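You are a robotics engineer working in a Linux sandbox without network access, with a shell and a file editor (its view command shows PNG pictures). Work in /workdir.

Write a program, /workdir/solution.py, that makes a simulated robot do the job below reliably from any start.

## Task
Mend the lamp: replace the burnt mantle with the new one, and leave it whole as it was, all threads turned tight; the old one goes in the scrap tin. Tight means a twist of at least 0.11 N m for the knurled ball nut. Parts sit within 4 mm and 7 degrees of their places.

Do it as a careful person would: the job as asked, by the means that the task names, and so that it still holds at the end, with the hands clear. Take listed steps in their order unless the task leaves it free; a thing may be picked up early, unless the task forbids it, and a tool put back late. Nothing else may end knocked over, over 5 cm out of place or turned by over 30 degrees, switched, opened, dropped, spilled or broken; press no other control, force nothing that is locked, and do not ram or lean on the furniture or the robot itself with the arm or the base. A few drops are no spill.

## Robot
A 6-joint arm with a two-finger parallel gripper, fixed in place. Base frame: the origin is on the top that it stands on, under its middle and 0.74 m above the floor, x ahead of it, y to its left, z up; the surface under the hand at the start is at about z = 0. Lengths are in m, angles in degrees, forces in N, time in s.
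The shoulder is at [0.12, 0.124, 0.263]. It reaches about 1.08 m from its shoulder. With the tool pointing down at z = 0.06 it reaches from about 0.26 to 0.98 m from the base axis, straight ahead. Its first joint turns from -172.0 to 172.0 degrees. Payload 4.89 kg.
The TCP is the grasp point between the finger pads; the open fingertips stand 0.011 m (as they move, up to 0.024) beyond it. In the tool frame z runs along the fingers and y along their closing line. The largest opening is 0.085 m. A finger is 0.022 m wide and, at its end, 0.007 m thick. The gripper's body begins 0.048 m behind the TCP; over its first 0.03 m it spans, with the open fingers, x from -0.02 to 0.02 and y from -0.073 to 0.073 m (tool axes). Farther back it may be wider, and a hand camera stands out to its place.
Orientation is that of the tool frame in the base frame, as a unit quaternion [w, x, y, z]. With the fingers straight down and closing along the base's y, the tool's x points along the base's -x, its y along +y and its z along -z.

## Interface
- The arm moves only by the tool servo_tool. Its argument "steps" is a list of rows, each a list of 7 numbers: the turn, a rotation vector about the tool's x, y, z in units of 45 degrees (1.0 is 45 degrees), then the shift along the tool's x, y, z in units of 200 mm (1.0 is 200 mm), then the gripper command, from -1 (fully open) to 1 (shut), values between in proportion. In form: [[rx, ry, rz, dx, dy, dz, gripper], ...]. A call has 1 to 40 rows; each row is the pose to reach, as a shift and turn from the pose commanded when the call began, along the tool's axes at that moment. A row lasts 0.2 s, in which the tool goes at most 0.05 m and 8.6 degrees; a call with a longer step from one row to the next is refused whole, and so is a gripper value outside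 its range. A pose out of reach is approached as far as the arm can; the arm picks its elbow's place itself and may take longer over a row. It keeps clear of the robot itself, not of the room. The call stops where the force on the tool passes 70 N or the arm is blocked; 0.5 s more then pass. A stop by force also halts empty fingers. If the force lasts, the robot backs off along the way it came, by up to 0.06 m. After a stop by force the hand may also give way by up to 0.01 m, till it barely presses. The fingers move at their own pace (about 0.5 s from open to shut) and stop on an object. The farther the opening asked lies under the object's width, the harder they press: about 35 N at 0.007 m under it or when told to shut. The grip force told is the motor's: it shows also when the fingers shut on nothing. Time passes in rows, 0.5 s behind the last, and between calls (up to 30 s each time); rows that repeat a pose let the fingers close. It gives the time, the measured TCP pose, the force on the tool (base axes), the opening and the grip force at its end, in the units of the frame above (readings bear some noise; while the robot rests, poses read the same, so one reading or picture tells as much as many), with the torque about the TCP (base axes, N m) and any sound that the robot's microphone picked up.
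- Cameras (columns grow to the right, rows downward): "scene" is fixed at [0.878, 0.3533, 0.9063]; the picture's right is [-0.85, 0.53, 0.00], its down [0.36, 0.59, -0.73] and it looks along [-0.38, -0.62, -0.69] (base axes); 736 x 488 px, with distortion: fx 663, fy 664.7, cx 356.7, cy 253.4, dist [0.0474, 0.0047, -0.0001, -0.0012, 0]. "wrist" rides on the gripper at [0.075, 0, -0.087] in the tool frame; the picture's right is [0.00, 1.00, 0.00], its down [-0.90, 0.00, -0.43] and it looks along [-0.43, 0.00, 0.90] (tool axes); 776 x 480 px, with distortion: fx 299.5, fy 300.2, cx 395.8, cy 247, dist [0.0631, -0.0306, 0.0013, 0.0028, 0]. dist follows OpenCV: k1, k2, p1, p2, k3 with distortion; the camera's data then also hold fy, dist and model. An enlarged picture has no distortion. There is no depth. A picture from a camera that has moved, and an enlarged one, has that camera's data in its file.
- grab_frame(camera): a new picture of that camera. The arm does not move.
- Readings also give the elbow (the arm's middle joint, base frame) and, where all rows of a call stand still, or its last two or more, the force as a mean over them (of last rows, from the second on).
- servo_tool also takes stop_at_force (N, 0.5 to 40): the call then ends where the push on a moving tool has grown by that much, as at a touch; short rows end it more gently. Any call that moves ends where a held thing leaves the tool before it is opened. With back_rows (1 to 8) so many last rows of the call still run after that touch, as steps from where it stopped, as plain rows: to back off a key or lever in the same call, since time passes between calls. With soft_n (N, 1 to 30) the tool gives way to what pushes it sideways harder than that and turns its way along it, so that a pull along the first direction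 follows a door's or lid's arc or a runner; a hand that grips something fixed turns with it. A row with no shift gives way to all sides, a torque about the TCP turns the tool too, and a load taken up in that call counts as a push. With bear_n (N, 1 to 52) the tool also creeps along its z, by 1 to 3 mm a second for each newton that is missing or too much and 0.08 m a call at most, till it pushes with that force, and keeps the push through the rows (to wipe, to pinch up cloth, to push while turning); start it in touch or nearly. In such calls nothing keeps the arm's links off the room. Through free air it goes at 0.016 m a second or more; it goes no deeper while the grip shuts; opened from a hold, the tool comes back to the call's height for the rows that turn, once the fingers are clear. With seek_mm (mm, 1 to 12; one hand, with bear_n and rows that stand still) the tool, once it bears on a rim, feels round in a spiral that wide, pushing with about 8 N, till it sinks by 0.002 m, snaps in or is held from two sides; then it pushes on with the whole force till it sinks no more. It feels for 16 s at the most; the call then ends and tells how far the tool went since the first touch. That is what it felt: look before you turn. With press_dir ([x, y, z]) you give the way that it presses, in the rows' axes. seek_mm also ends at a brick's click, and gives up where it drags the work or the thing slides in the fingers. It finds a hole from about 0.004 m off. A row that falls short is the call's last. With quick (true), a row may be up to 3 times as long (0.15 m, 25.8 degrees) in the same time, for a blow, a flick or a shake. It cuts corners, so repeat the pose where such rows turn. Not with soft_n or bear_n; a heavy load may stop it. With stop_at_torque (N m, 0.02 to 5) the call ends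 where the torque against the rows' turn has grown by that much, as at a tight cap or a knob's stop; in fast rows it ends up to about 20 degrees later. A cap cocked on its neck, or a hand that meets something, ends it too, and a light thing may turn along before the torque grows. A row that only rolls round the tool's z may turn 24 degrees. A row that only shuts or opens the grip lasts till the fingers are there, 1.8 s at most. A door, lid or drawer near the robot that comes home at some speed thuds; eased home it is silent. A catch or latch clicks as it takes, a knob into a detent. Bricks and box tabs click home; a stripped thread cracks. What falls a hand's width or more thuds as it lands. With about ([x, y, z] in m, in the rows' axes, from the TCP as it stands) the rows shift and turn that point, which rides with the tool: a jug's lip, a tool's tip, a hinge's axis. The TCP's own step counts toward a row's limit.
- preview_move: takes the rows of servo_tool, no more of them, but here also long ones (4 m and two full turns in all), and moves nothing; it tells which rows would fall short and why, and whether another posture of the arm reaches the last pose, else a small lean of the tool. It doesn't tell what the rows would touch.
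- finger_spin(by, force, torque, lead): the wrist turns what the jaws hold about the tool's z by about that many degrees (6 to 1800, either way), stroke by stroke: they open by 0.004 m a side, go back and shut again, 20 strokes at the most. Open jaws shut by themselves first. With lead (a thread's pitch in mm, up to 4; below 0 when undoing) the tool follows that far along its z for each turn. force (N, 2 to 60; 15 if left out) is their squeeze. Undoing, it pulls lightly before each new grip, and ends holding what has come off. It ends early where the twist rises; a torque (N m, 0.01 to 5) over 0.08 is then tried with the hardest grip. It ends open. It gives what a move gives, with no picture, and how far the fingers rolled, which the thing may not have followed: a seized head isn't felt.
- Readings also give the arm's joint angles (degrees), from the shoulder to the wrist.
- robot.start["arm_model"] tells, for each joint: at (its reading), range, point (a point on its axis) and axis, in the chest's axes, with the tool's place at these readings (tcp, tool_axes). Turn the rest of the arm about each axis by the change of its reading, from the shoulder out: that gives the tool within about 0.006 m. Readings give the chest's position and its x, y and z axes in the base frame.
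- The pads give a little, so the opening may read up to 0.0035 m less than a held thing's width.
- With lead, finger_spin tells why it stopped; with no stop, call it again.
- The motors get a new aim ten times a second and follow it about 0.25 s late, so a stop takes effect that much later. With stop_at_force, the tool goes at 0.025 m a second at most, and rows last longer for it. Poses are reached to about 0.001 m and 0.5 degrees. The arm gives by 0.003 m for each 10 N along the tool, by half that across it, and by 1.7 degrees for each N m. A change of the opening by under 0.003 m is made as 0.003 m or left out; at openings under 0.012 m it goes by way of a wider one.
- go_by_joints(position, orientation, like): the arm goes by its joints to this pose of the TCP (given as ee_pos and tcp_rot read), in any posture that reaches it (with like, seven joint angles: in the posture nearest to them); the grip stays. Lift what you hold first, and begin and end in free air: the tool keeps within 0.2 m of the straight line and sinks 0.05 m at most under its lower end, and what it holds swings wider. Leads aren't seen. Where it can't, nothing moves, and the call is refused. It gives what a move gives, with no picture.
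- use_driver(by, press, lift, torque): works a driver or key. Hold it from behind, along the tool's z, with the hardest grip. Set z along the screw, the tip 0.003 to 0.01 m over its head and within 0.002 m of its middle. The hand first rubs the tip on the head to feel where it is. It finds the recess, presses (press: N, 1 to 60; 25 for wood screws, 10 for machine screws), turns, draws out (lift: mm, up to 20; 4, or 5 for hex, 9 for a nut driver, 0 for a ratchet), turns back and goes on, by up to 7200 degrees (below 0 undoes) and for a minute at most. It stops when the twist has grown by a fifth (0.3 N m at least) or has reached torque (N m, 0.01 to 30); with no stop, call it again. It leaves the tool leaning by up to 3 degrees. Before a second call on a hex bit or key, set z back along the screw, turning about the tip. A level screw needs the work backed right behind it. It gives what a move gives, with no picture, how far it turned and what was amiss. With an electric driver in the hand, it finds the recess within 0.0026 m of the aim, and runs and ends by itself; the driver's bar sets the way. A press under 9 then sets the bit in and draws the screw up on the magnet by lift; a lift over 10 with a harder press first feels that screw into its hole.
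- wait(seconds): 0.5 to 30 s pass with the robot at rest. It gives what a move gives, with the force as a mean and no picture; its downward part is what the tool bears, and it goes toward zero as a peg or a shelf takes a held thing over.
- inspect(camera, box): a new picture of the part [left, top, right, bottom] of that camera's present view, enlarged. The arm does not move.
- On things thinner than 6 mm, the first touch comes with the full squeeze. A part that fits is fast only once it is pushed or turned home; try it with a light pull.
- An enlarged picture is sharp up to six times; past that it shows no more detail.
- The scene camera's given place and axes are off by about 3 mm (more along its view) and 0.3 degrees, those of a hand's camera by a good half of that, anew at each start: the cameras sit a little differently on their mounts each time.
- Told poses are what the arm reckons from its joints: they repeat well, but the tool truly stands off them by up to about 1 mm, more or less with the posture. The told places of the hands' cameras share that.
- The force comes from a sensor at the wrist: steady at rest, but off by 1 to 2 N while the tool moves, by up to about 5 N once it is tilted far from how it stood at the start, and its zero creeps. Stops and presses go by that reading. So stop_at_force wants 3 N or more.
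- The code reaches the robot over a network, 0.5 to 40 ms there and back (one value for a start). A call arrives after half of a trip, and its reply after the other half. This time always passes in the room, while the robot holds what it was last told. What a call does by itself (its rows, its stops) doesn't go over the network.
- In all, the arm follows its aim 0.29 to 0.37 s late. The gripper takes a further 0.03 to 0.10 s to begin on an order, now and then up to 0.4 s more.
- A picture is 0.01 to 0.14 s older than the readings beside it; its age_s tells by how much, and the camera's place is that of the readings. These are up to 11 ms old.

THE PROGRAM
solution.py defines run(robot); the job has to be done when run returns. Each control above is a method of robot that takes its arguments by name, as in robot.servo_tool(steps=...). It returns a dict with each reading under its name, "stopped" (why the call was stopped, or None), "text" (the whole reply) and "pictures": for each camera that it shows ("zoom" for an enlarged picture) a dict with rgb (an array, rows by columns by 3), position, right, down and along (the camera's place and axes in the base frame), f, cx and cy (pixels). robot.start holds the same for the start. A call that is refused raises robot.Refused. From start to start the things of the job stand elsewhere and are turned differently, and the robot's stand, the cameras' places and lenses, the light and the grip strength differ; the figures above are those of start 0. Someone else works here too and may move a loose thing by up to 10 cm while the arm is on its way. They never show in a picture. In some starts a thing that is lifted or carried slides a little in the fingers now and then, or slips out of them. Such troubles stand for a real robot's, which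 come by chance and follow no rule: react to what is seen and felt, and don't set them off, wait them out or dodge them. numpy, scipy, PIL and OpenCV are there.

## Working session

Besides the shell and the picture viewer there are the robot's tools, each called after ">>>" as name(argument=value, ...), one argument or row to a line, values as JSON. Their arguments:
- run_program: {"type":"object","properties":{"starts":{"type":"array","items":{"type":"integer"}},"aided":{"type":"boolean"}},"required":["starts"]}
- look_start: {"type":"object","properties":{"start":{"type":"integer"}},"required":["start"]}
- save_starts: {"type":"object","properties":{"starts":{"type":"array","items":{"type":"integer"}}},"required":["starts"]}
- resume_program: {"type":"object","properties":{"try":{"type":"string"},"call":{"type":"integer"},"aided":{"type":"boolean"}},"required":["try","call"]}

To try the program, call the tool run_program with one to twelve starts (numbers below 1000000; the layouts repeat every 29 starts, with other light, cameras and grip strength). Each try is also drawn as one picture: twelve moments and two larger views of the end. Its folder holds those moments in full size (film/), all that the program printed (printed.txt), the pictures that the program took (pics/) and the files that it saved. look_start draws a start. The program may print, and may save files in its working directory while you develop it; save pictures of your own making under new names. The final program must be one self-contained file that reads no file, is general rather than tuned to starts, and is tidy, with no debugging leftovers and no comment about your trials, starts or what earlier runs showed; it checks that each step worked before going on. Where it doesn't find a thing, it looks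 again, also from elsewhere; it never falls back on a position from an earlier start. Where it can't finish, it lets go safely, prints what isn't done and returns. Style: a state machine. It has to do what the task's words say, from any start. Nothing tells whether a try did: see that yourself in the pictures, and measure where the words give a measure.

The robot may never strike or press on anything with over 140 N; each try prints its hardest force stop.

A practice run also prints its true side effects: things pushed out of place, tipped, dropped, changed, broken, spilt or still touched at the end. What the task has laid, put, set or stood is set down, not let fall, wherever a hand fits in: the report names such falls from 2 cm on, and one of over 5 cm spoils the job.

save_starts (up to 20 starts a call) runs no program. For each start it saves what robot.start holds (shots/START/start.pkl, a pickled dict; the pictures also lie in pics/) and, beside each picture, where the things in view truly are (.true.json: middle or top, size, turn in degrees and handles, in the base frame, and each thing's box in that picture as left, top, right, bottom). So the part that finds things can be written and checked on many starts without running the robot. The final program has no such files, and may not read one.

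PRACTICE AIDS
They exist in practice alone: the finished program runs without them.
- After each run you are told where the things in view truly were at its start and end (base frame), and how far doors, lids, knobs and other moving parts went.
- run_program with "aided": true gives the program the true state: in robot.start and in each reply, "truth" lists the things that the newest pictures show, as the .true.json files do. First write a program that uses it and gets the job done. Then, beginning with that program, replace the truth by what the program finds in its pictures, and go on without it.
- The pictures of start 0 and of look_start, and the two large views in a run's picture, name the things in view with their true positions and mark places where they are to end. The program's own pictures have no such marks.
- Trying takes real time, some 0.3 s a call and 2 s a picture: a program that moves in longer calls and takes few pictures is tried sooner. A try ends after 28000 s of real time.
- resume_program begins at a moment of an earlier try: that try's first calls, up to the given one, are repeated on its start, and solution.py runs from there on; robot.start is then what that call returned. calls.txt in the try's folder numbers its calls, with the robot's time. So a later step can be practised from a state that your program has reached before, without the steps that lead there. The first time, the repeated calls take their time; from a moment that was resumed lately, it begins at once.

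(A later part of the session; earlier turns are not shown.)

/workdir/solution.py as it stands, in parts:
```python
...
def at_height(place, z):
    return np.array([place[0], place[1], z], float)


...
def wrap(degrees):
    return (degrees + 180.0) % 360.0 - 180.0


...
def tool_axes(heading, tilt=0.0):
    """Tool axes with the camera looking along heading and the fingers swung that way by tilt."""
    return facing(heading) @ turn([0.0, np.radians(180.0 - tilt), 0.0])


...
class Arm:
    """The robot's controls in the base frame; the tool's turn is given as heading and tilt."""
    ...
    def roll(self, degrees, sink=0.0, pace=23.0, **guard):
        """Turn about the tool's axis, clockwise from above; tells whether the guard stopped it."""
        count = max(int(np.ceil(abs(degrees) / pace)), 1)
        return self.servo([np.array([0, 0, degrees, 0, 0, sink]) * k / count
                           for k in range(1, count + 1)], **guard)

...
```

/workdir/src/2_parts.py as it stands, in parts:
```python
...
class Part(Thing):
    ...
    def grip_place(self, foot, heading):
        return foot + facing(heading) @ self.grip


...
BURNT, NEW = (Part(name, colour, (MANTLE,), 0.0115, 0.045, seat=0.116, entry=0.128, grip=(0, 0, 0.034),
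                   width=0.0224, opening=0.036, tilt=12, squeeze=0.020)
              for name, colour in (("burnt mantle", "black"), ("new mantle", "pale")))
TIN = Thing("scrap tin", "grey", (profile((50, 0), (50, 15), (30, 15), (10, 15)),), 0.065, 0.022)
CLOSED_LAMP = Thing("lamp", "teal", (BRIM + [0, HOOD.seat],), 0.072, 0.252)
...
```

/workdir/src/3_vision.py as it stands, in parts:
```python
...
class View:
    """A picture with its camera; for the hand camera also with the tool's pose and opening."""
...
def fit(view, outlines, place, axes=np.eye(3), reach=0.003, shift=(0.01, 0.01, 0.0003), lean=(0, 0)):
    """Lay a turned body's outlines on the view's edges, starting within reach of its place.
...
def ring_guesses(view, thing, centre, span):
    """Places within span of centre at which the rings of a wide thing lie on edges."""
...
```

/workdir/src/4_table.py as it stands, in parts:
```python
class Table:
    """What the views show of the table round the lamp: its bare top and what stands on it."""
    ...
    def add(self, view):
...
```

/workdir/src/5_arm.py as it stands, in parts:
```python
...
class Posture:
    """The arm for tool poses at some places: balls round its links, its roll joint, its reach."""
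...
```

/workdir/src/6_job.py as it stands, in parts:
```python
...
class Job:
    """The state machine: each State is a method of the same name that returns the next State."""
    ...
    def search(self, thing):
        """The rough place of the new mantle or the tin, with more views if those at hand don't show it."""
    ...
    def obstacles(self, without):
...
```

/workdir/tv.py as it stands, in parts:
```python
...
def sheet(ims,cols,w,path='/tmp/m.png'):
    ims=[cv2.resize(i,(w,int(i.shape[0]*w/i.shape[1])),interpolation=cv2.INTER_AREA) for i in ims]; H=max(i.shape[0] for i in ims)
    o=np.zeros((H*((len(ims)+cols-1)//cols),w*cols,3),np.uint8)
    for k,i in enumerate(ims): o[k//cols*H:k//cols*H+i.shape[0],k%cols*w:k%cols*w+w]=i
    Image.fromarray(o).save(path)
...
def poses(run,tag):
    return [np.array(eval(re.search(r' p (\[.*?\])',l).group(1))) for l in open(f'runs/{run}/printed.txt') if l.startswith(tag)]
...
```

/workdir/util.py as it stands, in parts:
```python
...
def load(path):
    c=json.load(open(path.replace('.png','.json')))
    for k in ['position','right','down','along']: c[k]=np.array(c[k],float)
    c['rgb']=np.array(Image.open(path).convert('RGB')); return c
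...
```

View /tmp/m.png

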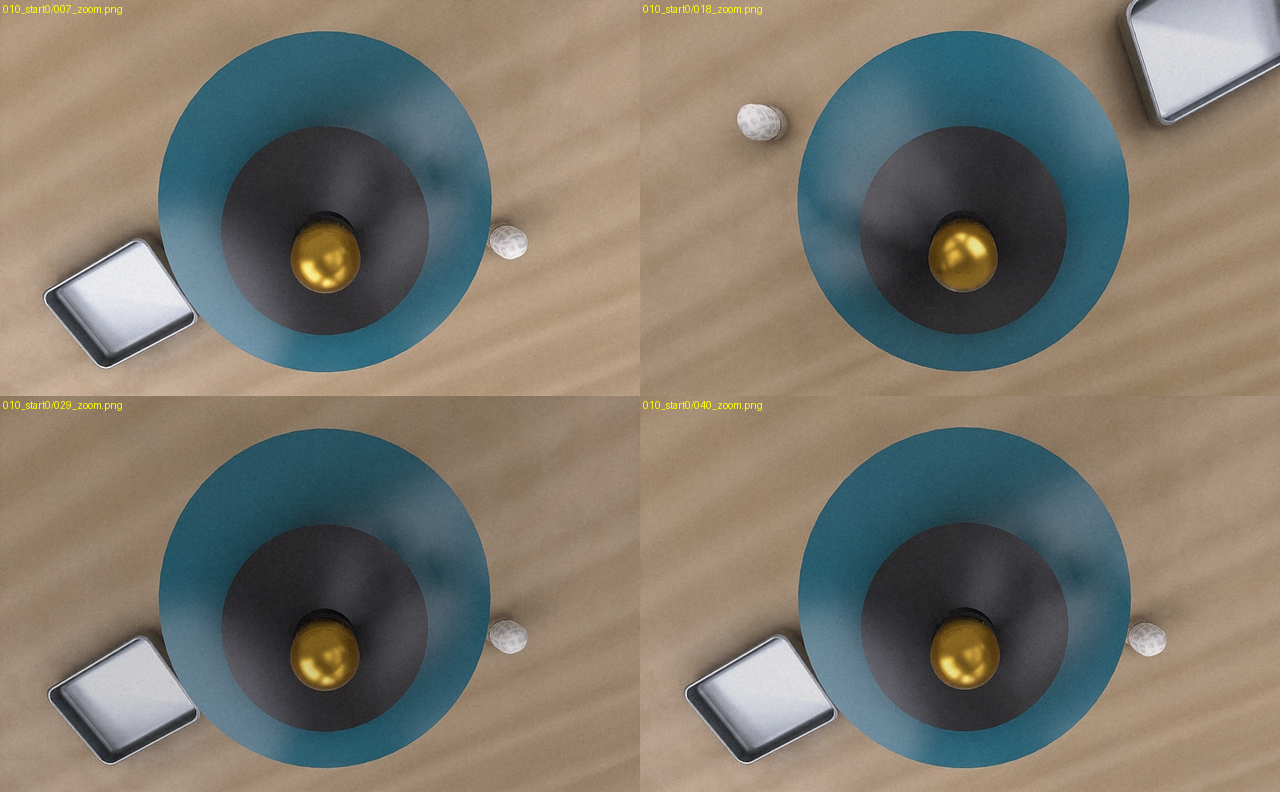

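```bash
cd /workdir && cut -c1-330 runs/010_start12/log.txt | sed -n 261,275p; echo; cut -c1-250 runs/010_start1/log.txt | grep -v "^   #" | head -90
```

```text
  match new mantle [(0.96, 1.0), (0.91, 1.0), (0.87, 1.0), (0.81, 1.0)]
 on lamp new mantle [585.7, -199.4, 115.6] ('T', [0.586, -0.201, 0.139], -82.0, 0, [0.116, 0.161])
== next_order new mantle call 171 t 375.0 wall 981
== locate globe call 171 t 375.0 wall 981
 stance globe 32 wanted 32 room 0.070
   #172 t 378.7 n 9  [792.4, 63.3, 309.4] j6 -27.3 F [-0.5, 0.8, 0.6] Tz 0.09 w 0.0356 0.0 out of reach, approached as far as the arm can: row 8 (row 8: joint 3 at its end (1 is at the shoulder); short by 0.01 m and 1.0 degrees)
!!  Setback('the arm fell short of its aim')
== recover globe call 172 t 378.7 wall 984
== locate globe call 172 t 378.7 wall 984
 stance globe 32 wanted 32 room 0.070
   #173 t 379.7 n 2  [793.2, 64.0, 309.5] j6 -27.3 F [-0.7, 0.6, 0.6] Tz 0.09 w 0.0356 0.1 out of reach, approached as far as the arm can: row 1 (row 1: joint 3 at its end (1 is at the shoulder); short by 0.01 m and 1.0 degrees)
!!  Setback('the arm fell short of its aim')
== recover globe call 173 t 379.7 wall 985
== locate globe call 173 t 379.7 wall 985
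 stance globe 32 wanted 32 room 0.070

== find_lamp ball nut call 0 t 0.0 wall 0
== survey ball nut call 0 t 0.0 wall 1
  #3 grab_frame {'camera': 'wrist'} wall 16
  match lamp [(1.0, 1.0), (1.0, 1.0), (1.0, 1.0), (1.0, 1.0)]
  #6 inspect {'camera': 'wrist', 'box': [183, 15, 608, 278]} wall 36
  match lamp [(0.65, 0.75), (0.22, 0.75), (0.15, 0.75), (0.18, 0.88)]
  #10 inspect {'camera': 'wrist', 'box': [182, 14, 609, 278]} wall 56
  match lamp [(0.71, 1.0), (0.17, 1.0), (0.22, 1.0), (0.2, 1.0)]
  #13 grab_frame {'camera': 'wrist'} wall 72
  match lamp [(1.0, 1.0), (1.0, 1.0), (1.0, 1.0), (1.0, 1.0)]
  match lamp [(1.0, 0.75), (0.15, 0.75), (0.17, 0.75), (0.16, 0.88)]
  match lamp [(1.0, 1.0), (0.24, 1.0), (0.2, 1.0), (0.13, 1.0)]
 mount [2.6, -0.3, -0.6] [-0.26, -0.09, -0.19] lamp [504.0, -370.2, 0.0] ('T', [0.505, -0.371, 0.118], -180.0, 0, [0.0, 0.236]) {'new mantle': [201.5, -255.6, 0.0], 'scrap tin': [691.9, -191.4, 0.0]}
== locate ball nut call 13 t 17.9 wall 78
  #16 inspect {'camera': 'wrist', 'box': [181, 13, 608, 278]} wall 97
  match lamp [(1.0, 1.0), (0.25, 1.0), (0.15, 1.0), (0.12, 1.0)]
 lamp True [504.0, -370.2, 0.0] ('T', [0.505, -0.371, 0.118], -180.0, 0, [0.0, 0.236])
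  match ball nut [(0.96, 0.97), (0.97, 0.97), (0.96, 0.97), (0.96, 0.97)]
 on lamp ball nut [504.5, -370.4, 231.9] ('T', [0.505, -0.371, 0.242], -180.0, 0, [0.231, 0.252])
== unscrew ball nut call 16 t 26.7 wall 98
== park ball nut call 52 t 103.5 wall 284
 parking ball nut [444.0, -170.2, 0.0] 47 room 0.070
  #62 grab_frame {'camera': 'wrist'} wall 344
  match ball nut [(1.0, 0.95)]
== next_order ball nut call 62 t 129.9 wall 344
== locate rain cover call 62 t 129.9 wall 344
  #65 inspect {'camera': 'wrist', 'box': [182, 13, 609, 277]} wall 363
  match lamp [(1.0, 0.75), (0.15, 0.75), (0.2, 0.75), (0.21, 0.75)]
 lamp True [504.0, -370.2, 0.0] ('T', [0.505, -0.371, 0.118], -180.0, 0, [0.0, 0.236])
  match rain cover [(0.97, 1.0), (0.37, 1.0), (0.35, 1.0), (0.29, 0.75)]
 on lamp rain cover [504.1, -370.2, 214.2] ('T', [0.505, -0.371, 0.222], -180.0, 0, [0.214, 0.231])
== pick rain cover call 65 t 133.3 wall 364
 stance rain cover 47 wanted 47 room 0.070
== park rain cover call 72 t 146.2 wall 381
 parking rain cover [544.0, -50.2, 0.0] 47 room 0.070
  #81 grab_frame {'camera': 'wrist'} wall 441
  match rain cover [(0.85, 1.0), (0.85, 1.0), (0.85, 1.0), (0.85, 1.0)]
== next_order rain cover call 81 t 171.5 wall 441
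== locate hood call 81 t 171.5 wall 441
  #84 inspect {'camera': 'wrist', 'box': [182, 14, 608, 278]} wall 457
  match lamp [(1.0, 0.88), (0.14, 0.88), (0.13, 0.88), (0.18, 0.88)]
 lamp True [504.0, -370.2, 0.0] ('T', [0.505, -0.371, 0.118], -180.0, 0, [0.0, 0.236])
  match hood [(0.99, 0.88), (0.35, 0.88), (0.35, 0.88), (0.25, 0.75)]
 on lamp hood [504.3, -369.8, 180.4] ('T', [0.505, -0.371, 0.198], -180.0, 0, [0.181, 0.214])
== pick hood call 84 t 175.3 wall 458
 stance hood 47 wanted 47 room 0.070
== park hood call 91 t 190.5 wall 486
 parking hood [384.0, -50.2, 0.0] 47 room 0.070
  #100 grab_frame {'camera': 'wrist'} wall 545
  match hood [(1.0, 1.0), (1.0, 1.0), (1.0, 1.0), (1.0, 1.0)]
== next_order hood call 100 t 215.8 wall 545
== locate globe call 100 t 215.8 wall 545
  #103 inspect {'camera': 'wrist', 'box': [221, 47, 568, 262]} wall 563
  match lamp [(0.25, 0.0), (0.17, 0.12), (0.28, 0.0), (0.28, 0.0)]
  match lamp [(0.96, 1.0), (0.36, 1.0), (0.33, 1.0), (0.47, 1.0)]
 lamp True [504.3, -370.5, 0.0] ('T', [0.505, -0.371, 0.118], -180.0, 0, [0.0, 0.236])
  match globe [(0.94, 1.0), (0.94, 1.0), (0.94, 1.0), (0.4, 1.0)]
 on lamp globe [504.2, -370.2, 98.1] ('T', [0.505, -0.371, 0.143], -180.0, 0, [0.098, 0.188])
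== pick globe call 103 t 219.7 wall 563
 stance globe 47 wanted 47 room 0.070
== park globe call 110 t 235.7 wall 587
 parking globe [344.0, -590.2, 0.0] -13 room 0.070
  #120 grab_frame {'camera': 'wrist'} wall 646
  match globe [(0.64, 1.0), (0.49, 1.0), (0.49, 1.0), (0.63, 1.0)]
== next_order globe call 120 t 261.8 wall 646
== locate burnt mantle call 120 t 261.8 wall 646
  #123 inspect {'camera': 'wrist', 'box': [222, 46, 570, 261]} wall 685
  match lamp [(0.29, 0.0), (0.31, 0.0), (0.25, 0.0), (0.21, 0.12)]
  match lamp [(0.98, 1.0), (0.5, 1.0), (0.4, 1.0), (0.37, 1.0)]
 lamp True [504.3, -370.5, 0.0] ('T', [0.505, -0.371, 0.118], -180.0, 0, [0.0, 0.236])
  match burnt mantle [(0.83, 0.88)]
 peg True [-23.7, 0.8, 0.0] 178.1 deg
 on lamp burnt mantle [480.6, -369.7, 116.0] ('T', [0.481, -0.371, 0.139], -180.0, 0, [0.116, 0.161])
== pick burnt mantle call 123 t 265.9 wall 685
 stance burnt mantle -2 wanted -13 room 0.070
== discard burnt mantle call 130 t 283.3 wall 715
 stance burnt mantle -137 wanted -2 room 0.059
  #134 inspect {'camera': 'wrist', 'box': [46, 0, 745, 432]} wall 771
  match burnt mantle [(1.0, 0.97), (0.3, 0.97)]
 hold burnt mantle True off nominal [0.2, -0.1, -1.1] lean [-1.2, 0.3] centre [675.1, -207.6, 119.3] ('T', [0.676, -0.208, 0.12], 46.0, 0, [0.098, 0.143])
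 on table scrap tin [684.4, -194.4, 0.0] ('T', [0.687, -0.192, 0.011], -60.0, 0, [0.0, 0.022])
 stance burnt mantle -137 wanted -137 room 0.055
  #144 inspect {'camera': 'wrist', 'box': [44, 0, 742, 432]} wall 820
== next_order burnt mantle call 144 t 313.1 wall 820
== locate new mantle call 144 t 313.1 wall 820
 stance new mantle -137 wanted -137 room -0.021
  #149 inspect {'camera': 'wrist', 'box': [241, 57, 548, 247]} wall 860
  match new mantle [(1.0, 1.0)]
 on table new mantle [200.0, -253.8, 0.0] ('T', [0.2, -0.255, 0.023], -68.0, 0, [0.0, 0.045])
== pick new mantle call 149 t 328.9 wall 860
```

```bash
cd /workdir && cat > t9.py <<'E'
from tv import *
def rview(run,k,mount=None):
    P=pickle.load(open(f'runs/{run}/poses.pkl','rb')); fs=sorted(f for f in glob.glob(f'runs/{run}/pics/*.png') if not os.path.basename(f).startswith('000'))
    p=P[k]; return View(load(fs[k]),p['tcp'],p['width'],p['mount'] if mount is None else mount),p,fs[k]
if __name__=='__main__':
  for run,L in (('010_start0',[.568,-.301,0]),('010_start5',[.583,-.388,0])):
    v,p,f=rview(run,1)
    for g in ring_guesses(v,CLOSED_LAMP,np.array(L),0.13)[:2]:
        for zs in (0.0003,0.004):
            m=fit(v,CLOSED_LAMP.outlines,g,reach=0.0012,shift=(.01,.01,zs)); print(f,zs,m.support,m.place*1e3)
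E
python t9.py; cat lay.py | head -20; python lay.py | head -40
```

```text
runs/010_start0/pics/007_zoom.png 0.0003 0.4166666666666667 [ 567.5  -301.66    0.03]
runs/010_start0/pics/007_zoom.png 0.004 0.9916666666666667 [ 568.26 -302.12    2.47]
runs/010_start0/pics/007_zoom.png 0.0003 0.2916666666666667 [ 571.75 -302.35    0.01]
runs/010_start0/pics/007_zoom.png 0.004 0.26666666666666666 [ 571.58 -302.13   -0.62]
runs/010_start5/pics/007_zoom.png 0.0003 0.4166666666666667 [ 581.57 -389.2     0.06]
runs/010_start5/pics/007_zoom.png 0.004 1.0 [ 581.51 -388.81    1.84]
runs/010_start5/pics/007_zoom.png 0.0003 0.125 [ 580.99 -384.35    0.01]
runs/010_start5/pics/007_zoom.png 0.004 0.14166666666666666 [ 581.33 -384.59    0.36]
import json,pickle,glob,numpy as np
for i in sorted(int(p.split('/')[1]) for p in glob.glob('shots/*')):
    d=pickle.load(open(f'shots/{i}/start.pkl','rb'))
    T={}
    for c in ['scene','wrist']:
        for t in json.load(open(f'shots/{i}/pics/000_{c}.true.json'))['things']: T[t['name']]=t
    g=lambda n:(T[n].get('centre',T[n].get('top'))[:2]+[T[n]['yaw']] if n in T else None)
    print(i,d['ee_pos'],'lamp',g('camp lamp base'),'new',g('new mantle'),'tin',g('mantle scrap'),'leaf',g('camp lamp leaflet'),'burnt',g('burnt mantle'),[(n,T[n].get('centre'),T[n]['size']) for n in T if n not in ['camp lamp base','new mantle','mantle scrap','camp lamp leaflet','burnt mantle','white mantle','glass globe','lamp hood','rain cover','knurled ball nut']], set(tuple(T[n]['size']) for n in ['camp lamp base','lamp hood'] if n in T))
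0 [0.4748, -0.0507, 0.4572] lamp [0.568, -0.301, -167.0] new [0.458, -0.194, 85.0] tin [0.769, -0.292, -180.0] leaf None burnt None [] {(0.144, 0.144, 0.033), (0.132, 0.132, 0.236)}
1 [0.425, -0.2665, 0.4466] lamp [0.505, -0.371, -180.0] new [0.2, -0.255, -68.0] tin [0.687, -0.192, -60.0] leaf None burnt [0.481, -0.371, -180.0] [] {(0.144, 0.144, 0.033), (0.132, 0.132, 0.236)}
2 [0.472, -0.3705, 0.4652] lamp [0.608, -0.268, -122.0] new [0.3, -0.254, 53.0] tin [0.795, -0.406, 178.0] leaf None burnt [0.595, -0.288, -122.0] [] {(0.144, 0.144, 0.033), (0.132, 0.132, 0.236)}
3 [0.4387, -0.0896, 0.502] lamp [0.544, -0.336, 137.0] new [0.562, -0.126, -42.0] tin [0.703, -0.172, -173.0] leaf None burnt [0.527, -0.319, 137.0] [] {(0.144, 0.144, 0.033), (0.132, 0.132, 0.236)}
4 [0.2731, -0.3789, 0.4838] lamp [0.717, -0.411, 121.0] new [0.443, -0.298, 68.0] tin [0.629, -0.157, 132.0] leaf [0.207, -0.489, -178.0] burnt [0.704, -0.391, 121.0] [] {(0.144, 0.144, 0.033), (0.132, 0.132, 0.236)}
5 [0.2057, -0.5581, 0.4211] lamp [0.583, -0.388, 145.0] new [0.351, -0.433, -125.0] tin None leaf [0.068, -0.597, -168.0] burnt [0.563, -0.375, 145.0] [] {(0.144, 0.144, 0.033), (0.132, 0.132, 0.236)}
6 [0.3254, -0.4461, 0.4294] lamp [0.675, -0.445, 163.0] new [0.534, -0.288, -76.0] tin [0.842, -0.271, -172.0] leaf [0.312, -0.515, -160.0] burnt [0.652, -0.437, 163.0] [] {(0.144, 0.144, 0.033), (0.132, 0.132, 0.236)}
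7 [0.5255, 0.1261, 0.4311] lamp [0.557, -0.31, 164.0] new [0.383, -0.36, -51.0] tin [0.793, -0.179, -148.0] leaf None burnt [0.533, -0.304, 164.0] [] {(0.144, 0.144, 0.033), (0.132, 0.132, 0.236)}
8 [0.2899, -0.4039, 0.464] lamp [0.662, -0.435, -175.0] new [0.47, -0.093, 101.0] tin [0.82, -0.353, 153.0] leaf [0.227, -0.553, 172.0] burnt [0.638, -0.437, -175.0] [] {(0.144, 0.144, 0.033), (0.132, 0.132, 0.236)}
9 [0.283, -0.3679, 0.4798] lamp [0.587, -0.336, -100.0] new [0.388, -0.319, -20.0] tin [0.823, -0.222, 151.0] leaf None burnt [0.583, -0.359, -100.0] [] {(0.144, 0.144, 0.033), (0.132, 0.132, 0.236)}
10 [0.2923, -0.4944, 0.4519] lamp [0.611, -0.265, 163.0] new [0.363, -0.381, -3.0] tin [0.791, -0.352, 143.0] leaf [0.226, -0.554, 168.0] burnt None [] {(0.144, 0.144, 0.033), (0.132, 0.132, 0.236)}
11 [0.4989, -0.0204, 0.4605] lamp [0.56, -0.322, 116.0] new [0.341, -0.15, 167.0] tin [0.79, -0.378, 160.0] leaf None burnt [0.549, -0.3, 116.0] [] {(0.144, 0.144, 0.033), (0.132, 0.132, 0.236)}
12 [0.5039, -0.0158, 0.4803] lamp [0.606, -0.188, -149.0] new [0.611, -0.309, 7.0] tin [0.796, -0.407, 161.0] leaf None burnt None [] {(0.144, 0.144, 0.033), (0.132, 0.132, 0.236)}
13 [0.4045, -0.2636, 0.4581] lamp [0.633, -0.213, 139.0] new [0.451, -0.322, -138.0] tin [0.817, -0.3, 152.0] leaf None burnt [0.614, -0.197, 139.0] [] {(0.144, 0.144, 0.033), (0.132, 0.132, 0.236)}
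14 [0.4074, -0.3607, 0.4767] lamp [0.567, -0.184, -73.0] new [0.543, -0.559, 3.0] tin [0.418, -0.254, -51.0] leaf None burnt [0.574, -0.207, -73.0] [] {(0.144, 0.144, 0.033), (0.132, 0.132, 0.236)}
15 [0.4513, -0.3326, 0.4535] lamp [0.512, -0.257, 135.0] new [0.299, -0.216, 150.0] tin [0.704, -0.227, 144.0] leaf None burnt [0.495, -0.24, 135.0] [] {(0.144, 0.144, 0.033), (0.132, 0.132, 0.236)}
16 [0.3303, -0.284, 0.4817] lamp [0.593, -0.232, -177.0] new [0.749, -0.092, -46.0] tin [0.811, -0.233, 152.0] leaf [0.216, -0.39, 173.0] burnt [0.569, -0.233, -177.0] [] {(0.144, 0.144, 0.033), (0.132, 0.132, 0.236)}
17 [0.4475, 0.1397, 0.4796] lamp [0.602, -0.307, 126.0] new [0.396, -0.352, 125.0] tin [0.863, -0.386, 150.0] leaf None burnt [0.587, -0.287, 126.0] [] {(0.144, 0.144, 0.033), (0.132, 0.132, 0.236)}
18 [0.3879, -0.3696, 0.5037] lamp [0.643, -0.148, -157.0] new [0.301, -0.195, 157.0] tin [0.812, -0.353, 161.0] leaf None burnt [0.621, -0.158, -157.0] [] {(0.144, 0.144, 0.033), (0.132, 0.132, 0.236)}
19 [0.3669, 0.2453, 0.5049] lamp [0.678, -0.152, 136.0] new [0.456, -0.089, -113.0] tin [0.882, -0.134, -147.0] leaf None burnt [0.66, -0.135, 136.0] [] {(0.144, 0.144, 0.033), (0.132, 0.132, 0.236)}
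20 [0.4783, -0.149, 0.4229] lamp [0.501, -0.319, -177.0] new [0.432, -0.115, -155.0] tin [0.645, -0.266, 88.0] leaf None burnt [0.477, -0.32, -177.0] [] {(0.144, 0.144, 0.033), (0.132, 0.132, 0.236)}
21 [0.311, 0.3591, 0.4992] lamp [0.334, 0.719, -100.0] new [0.222, 0.53, -46.0] tin [0.105, 0.747, -71.0] leaf None burnt [0.33, 0.696, -100.0] [] {(0.144, 0.144, 0.033), (0.132, 0.132, 0.236)}
22 [0.4292, 0.1675, 0.4992] lamp [0.648, -0.224, -117.0] new [0.444, -0.263, -30.0] tin [0.894, -0.277, -154.0] leaf None burnt [0.637, -0.245, -117.0] [] {(0.144, 0.144, 0.033), (0.132, 0.132, 0.236)}
23 [0.4313, -0.3283, 0.4437] lamp [0.533, -0.355, -135.0] new [0.38, -0.292, 22.0] tin [0.79, -0.316, -175.0] leaf None burnt [0.516, -0.372, -135.0] [] {(0.144, 0.144, 0.033), (0.132, 0.132, 0.236)}
24 [0.4816, -0.2867, 0.4916] lamp [0.683, -0.394, 169.0] new [0.529, -0.307, -52.0] tin [0.832, -0.178, 159.0] leaf None burnt [0.659, -0.389, 169.0] [] {(0.144, 0.144, 0.033), (0.132, 0.132, 0.236)}
25 [0.4299, -0.0731, 0.494] lamp [0.556, -0.023, -159.0] new [0.683, -0.108, -161.0] tin [0.812, -0.291, -156.0] leaf None burnt None [] {(0.144, 0.144, 0.033), (0.132, 0.132, 0.236)}
26 [0.1265, -0.546, 0.4775] lamp [0.384, -0.378, -153.0] new [0.33, -0.198, 71.0] tin [0.572, -0.259, 56.0] leaf [0.03, -0.532, 179.0] burnt [0.362, -0.389, -153.0] [] {(0.144, 0.144, 0.033), (0.132, 0.132, 0.236)}
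27 [0.6026, 0.1454, 0.4592] lamp [0.627, -0.136, -175.0] new [0.551, -0.317, -159.0] tin [0.806, -0.298, 167.0] leaf None burnt None [] {(0.144, 0.144, 0.033), (0.132, 0.132, 0.236)}
28 [0.2087, -0.5092, 0.477] lamp [0.559, -0.289, -130.0] new [0.503, -0.451, 52.0] tin [0.784, -0.249, 158.0] leaf [0.209, -0.623, 169.0] burnt [0.543, -0.308, -130.0] [] {(0.144, 0.144, 0.033), (0.132, 0.132, 0.236)}
```

```bash
cd /workdir && cat > t10.py <<'E'
from t9 import *
exec(''.join(open(f).read() for f in sorted(glob.glob('/workdir/src/[5-9]_*.py'))))
def job_of(run,L,upto=4):
    s=int(run.split('start')[1]); d=pickle.load(open(f'shots/{s%29}/start.pkl','rb'))
    class R: start=d
    j=Job(R); P=pickle.load(open(f'runs/{run}/poses.pkl','rb'))
    j.views=[View(load(f'runs/{run}/pics/000_scene.png')),View(load(f'runs/{run}/pics/000_wrist.png'),d['ee_pos'],d['width'])]
    for k in range(len(P)):
        v,p,f=rview(run,k,P[-1]['mount'])
        if 'wrist' in f and (k<upto): j.views.append(v)
    j.lamp=np.array(L); j.table=Table(j.lamp)
    for v in j.views: j.table.add(v)
    return j
if __name__=='__main__':
  ims=[]
  for run,L,f in (('010_start1',[.504,-.370,0],[.2,-.254,0]),('010_start12',[.606,-.187,0],[.611,-.308,0])):
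    j=job_of(run,L,100); f=np.array(f); j.places[NEW]=f; j.places[TIN]=j.search(TIN); ob=j.obstacles((NEW,))
    for h in range(-180,180,30):
        p=Posture(NEW.grip_place(f,h),h,12); dd,ii=ob.query(p.centres[0]); g=dd-p.radii; k=np.argmin(g)
        print(run,h,p.sound,'%.3f'%g[k],'ball',k,p.centres[0,k],'obst',ob.data[ii[k]])
    tb=j.table; im=np.zeros(tb.top.shape+(3,),np.uint8); im[tb.seen]=60; im[tb.wood]=(120,70,30); im[tb.top]=(220,190,140)
    for q in ob.data[np.argsort(ob.data[:,2])]:
        u=np.rint((q-tb.cells[0,0])/0.01).astype(int)
        if 0<=u[0]<im.shape[0] and 0<=u[1]<im.shape[1]: im[u[0],u[1]]=(int(q[2]*850),0,255-int(q[2]*850))
    u=np.rint((f-tb.cells[0,0])/0.01).astype(int); im[u[0],u[1]]=(0,255,0)
    ims.append(cv2.resize(im,None,fx=5,fy=5,interpolation=cv2.INTER_NEAREST)[::-1,::-1].copy())
  ims+=[cv2.cvtColor(cv2.imread(f'runs/{r}/pics/000_scene.png'),cv2.COLOR_BGR2RGB) for r in ('010_start1','010_start12')]
  sheet(ims,2,600)
E
python t10.py; grep -rn "preview" runs/*/printed.txt | head -5
```

```text
010_start1 -180 [ True] -0.024 ball 10 [ 0.11 -0.18  0.28] obst [ 0.07 -0.19  0.26]
010_start1 -150 [ True] -0.022 ball 10 [ 0.1  -0.16  0.26] obst [ 0.06 -0.17  0.26]
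010_start1 -120 [False] -0.022 ball 10 [ 0.09 -0.13  0.25] obst [ 0.05 -0.15  0.26]
010_start1 -90 [False] -0.032 ball 10 [ 0.07 -0.11  0.25] obst [ 0.05 -0.12  0.23]
010_start1 -60 [False] -0.034 ball 10 [ 0.06 -0.1   0.25] obst [ 0.03 -0.11  0.26]
010_start1 -30 [False] -0.045 ball 10 [ 0.05 -0.11  0.26] obst [ 0.03 -0.11  0.26]
010_start1 0 [False] -0.039 ball 10 [ 0.04 -0.13  0.27] obst [ 0.03 -0.12  0.26]
010_start1 30 [ True] -0.036 ball 10 [ 0.04 -0.16  0.28] obst [ 0.04 -0.16  0.26]
010_start1 60 [ True] -0.031 ball 10 [ 0.05 -0.19  0.29] obst [ 0.05 -0.19  0.26]
010_start1 90 [False] -0.027 ball 10 [ 0.07 -0.21  0.29] obst [ 0.07 -0.2   0.26]
010_start1 120 [ True] -0.024 ball 10 [ 0.09 -0.21  0.29] obst [ 0.07 -0.2   0.26]
010_start1 150 [ True] -0.023 ball 10 [ 0.1  -0.2   0.28] obst [ 0.07 -0.2   0.26]
010_start12 -180 [ True] -0.016 ball 3 [ 0.62 -0.27  0.09] obst [ 0.62 -0.26  0.08]
010_start12 -150 [ True] -0.017 ball 3 [ 0.6  -0.27  0.09] obst [ 0.61 -0.26  0.08]
010_start12 -120 [ True] -0.024 ball 6 [ 0.63 -0.28  0.2 ] obst [ 0.62 -0.26  0.2 ]
010_start12 -90 [ True] -0.030 ball 6 [ 0.61 -0.27  0.2 ] obst [ 0.61 -0.26  0.2 ]
010_start12 -60 [ True] -0.025 ball 5 [ 0.6  -0.29  0.14] obst [ 0.61 -0.26  0.14]
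010_start12 -30 [ True] -0.016 ball 2 [ 0.62 -0.27  0.09] obst [ 0.62 -0.26  0.08]
010_start12 0 [ True] -0.016 ball 2 [ 0.6  -0.27  0.09] obst [ 0.61 -0.26  0.08]
010_start12 30 [ True] -0.005 ball 2 [ 0.58 -0.28  0.09] obst [ 0.59 -0.26  0.08]
010_start12 60 [ True] -0.008 ball 10 [ 0.43 -0.37  0.28] obst [ 0.43 -0.42  0.26]
010_start12 90 [ True] -0.012 ball 10 [ 0.45 -0.38  0.29] obst [ 0.44 -0.42  0.26]
010_start12 120 [ True] 0.002 ball 10 [ 0.48 -0.38  0.29] obst [ 0.46 -0.43  0.26]
010_start12 150 [False] -0.001 ball 3 [ 0.64 -0.28  0.09] obst [ 0.62 -0.26  0.08]
```

View /tmp/m.png

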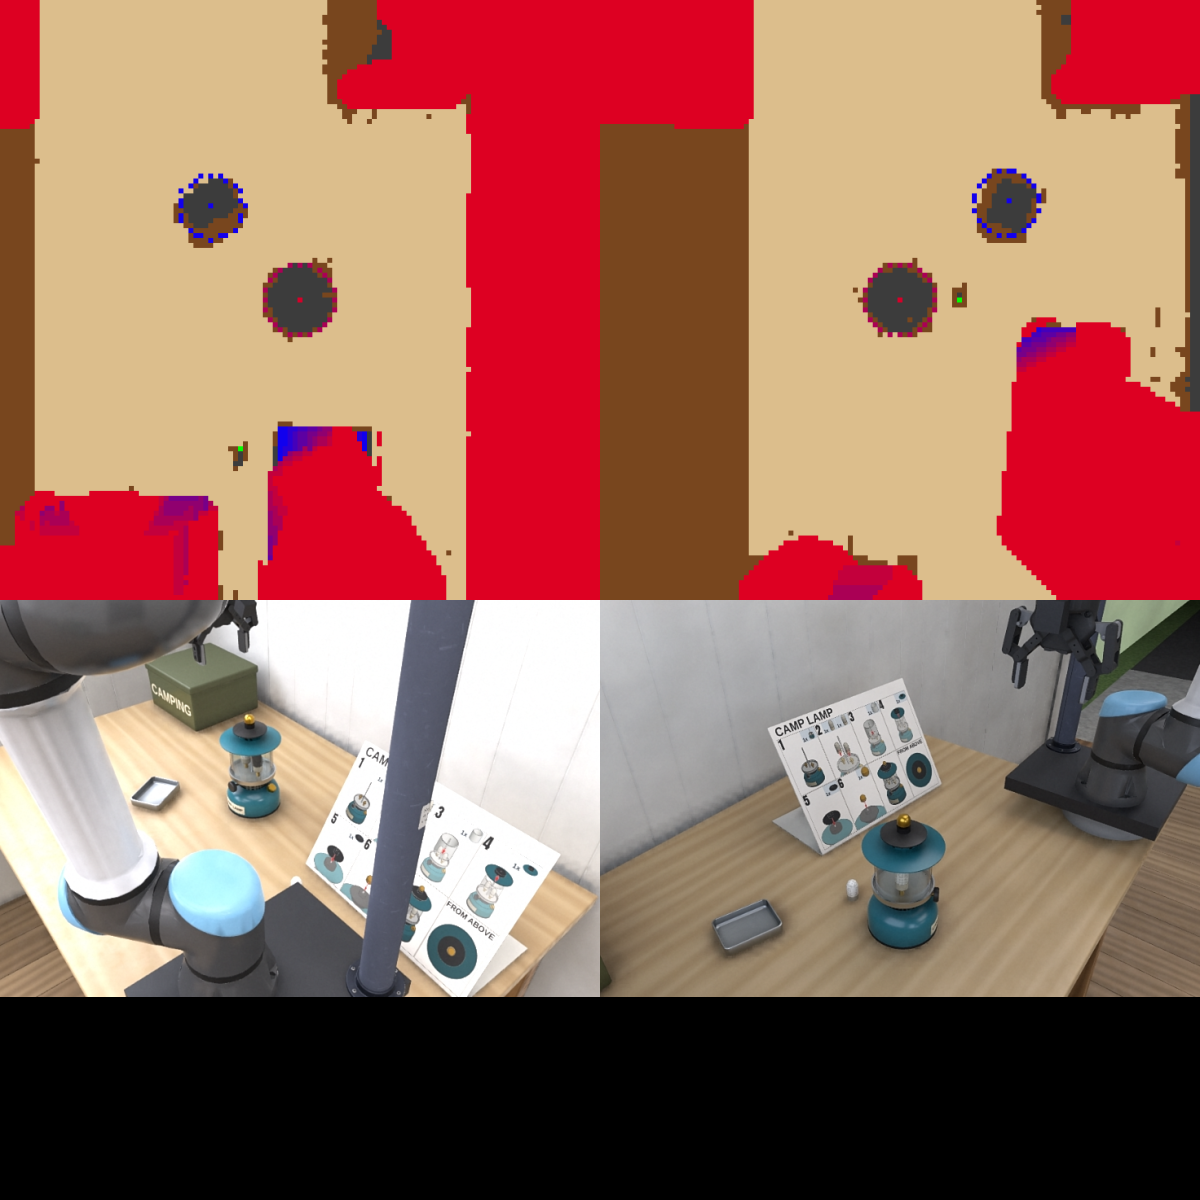

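```bash
cd /workdir && cat src/[1-5]_*.py > solution.py && cat >> solution.py <<'E'

import time
def run(robot):
    arm=Arm(robot); f=open('log.txt','w')
    def pv(place,heading,tilt):
        here,frame=arm.place,arm.axes
        swing=wrap(heading-arm.heading); swing+=360*round((arm.roll_joint-swing-Posture(place,heading,tilt).roll[0])/360)
        rows=[]
        for share in np.arange(1,7)/6:
            axes=tool_axes(arm.heading+share*swing,tilt*share); p=here+share*(at_height(place,0.32)-here)
            rows.append([*Rotation.from_matrix(frame.T@axes).as_rotvec(degrees=True)/45,*frame.T@(p-here)/0.2,-1])
        rows.append([*rows[-1][:3],*frame.T@(place-here)/0.2,-1])
        t=time.time(); r=robot.preview_move(steps=[[float(x) for x in r] for r in rows])
        return r,time.time()-t
    r,t=pv(np.array([.2,-.254,.034]),-137,12); print({k:v for k,v in r.items() if k!='pictures'},file=f)
    r,t=pv(np.array([.5,-.254,.034]),-137,12); print({k:v for k,v in r.items() if k!='pictures'},file=f)
    for P in ([.2,-.254,.034],[.3,-.195,.034],[.25,-.15,.034]):
      for tilt in (0,12,24,35):
        for h in range(-180,180,30):
            po=Posture(np.array(P),h,tilt)
            r,t=pv(np.array(P),h,tilt); print(P,tilt,h,po.sound,np.round(po.roll),np.round(po.centres[0,[7,8,10]],3).tolist(),'%.1f'%t,r['text'][:330].replace('\n',' | '),file=f,flush=True)
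E
```

```text
(no output)
```

>>> run_program(
  starts=[1],
  aided=true,
)

```text
start 1: the program ran to its end; ended at 2 s after 146 calls; force stops 0; side effects: none; picture: runs/011_start1/film.png
truly, at the start (base frame, m): camp lamp base middle [0.505, -0.371, 0.118], turned -180.0 degrees; white mantle middle [0.529, -0.371, 0.139], turned -180.0 degrees; new mantle middle [0.2, -0.255, 0.023], turned -68.0 degrees; glass globe middle [0.505, -0.371, 0.143], turned -180.0 degrees; lamp hood middle [0.505, -0.371, 0.198], turned -180.0 degrees; rain cover middle [0.505, -0.371, 0.222], turned -180.0 degrees; knurled ball nut middle [0.505, -0.371, 0.242], turned -180.0 degrees; burnt mantle middle [0.481, -0.371, 0.139], turned -180.0 degrees; mantle scrap top [0.687, -0.192, 0.004], turned -60.0 degrees
truly, at the end (base frame, m): camp lamp base middle [0.505, -0.371, 0.118], turned -180.0 degrees; white mantle middle [0.529, -0.371, 0.139], turned -180.0 degrees; new mantle middle [0.2, -0.255, 0.023], turned -68.0 degrees; glass globe middle [0.505, -0.371, 0.143], turned -180.0 degrees; lamp hood middle [0.505, -0.371, 0.198], turned -180.0 degrees; rain cover middle [0.505, -0.371, 0.222], turned -180.0 degrees; knurled ball nut middle [0.505, -0.371, 0.242], turned -180.0 degrees; burnt mantle middle [0.481, -0.371, 0.139], turned -180.0 degrees; mantle scrap top [0.687, -0.192, 0.004], turned -60.0 degrees
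```

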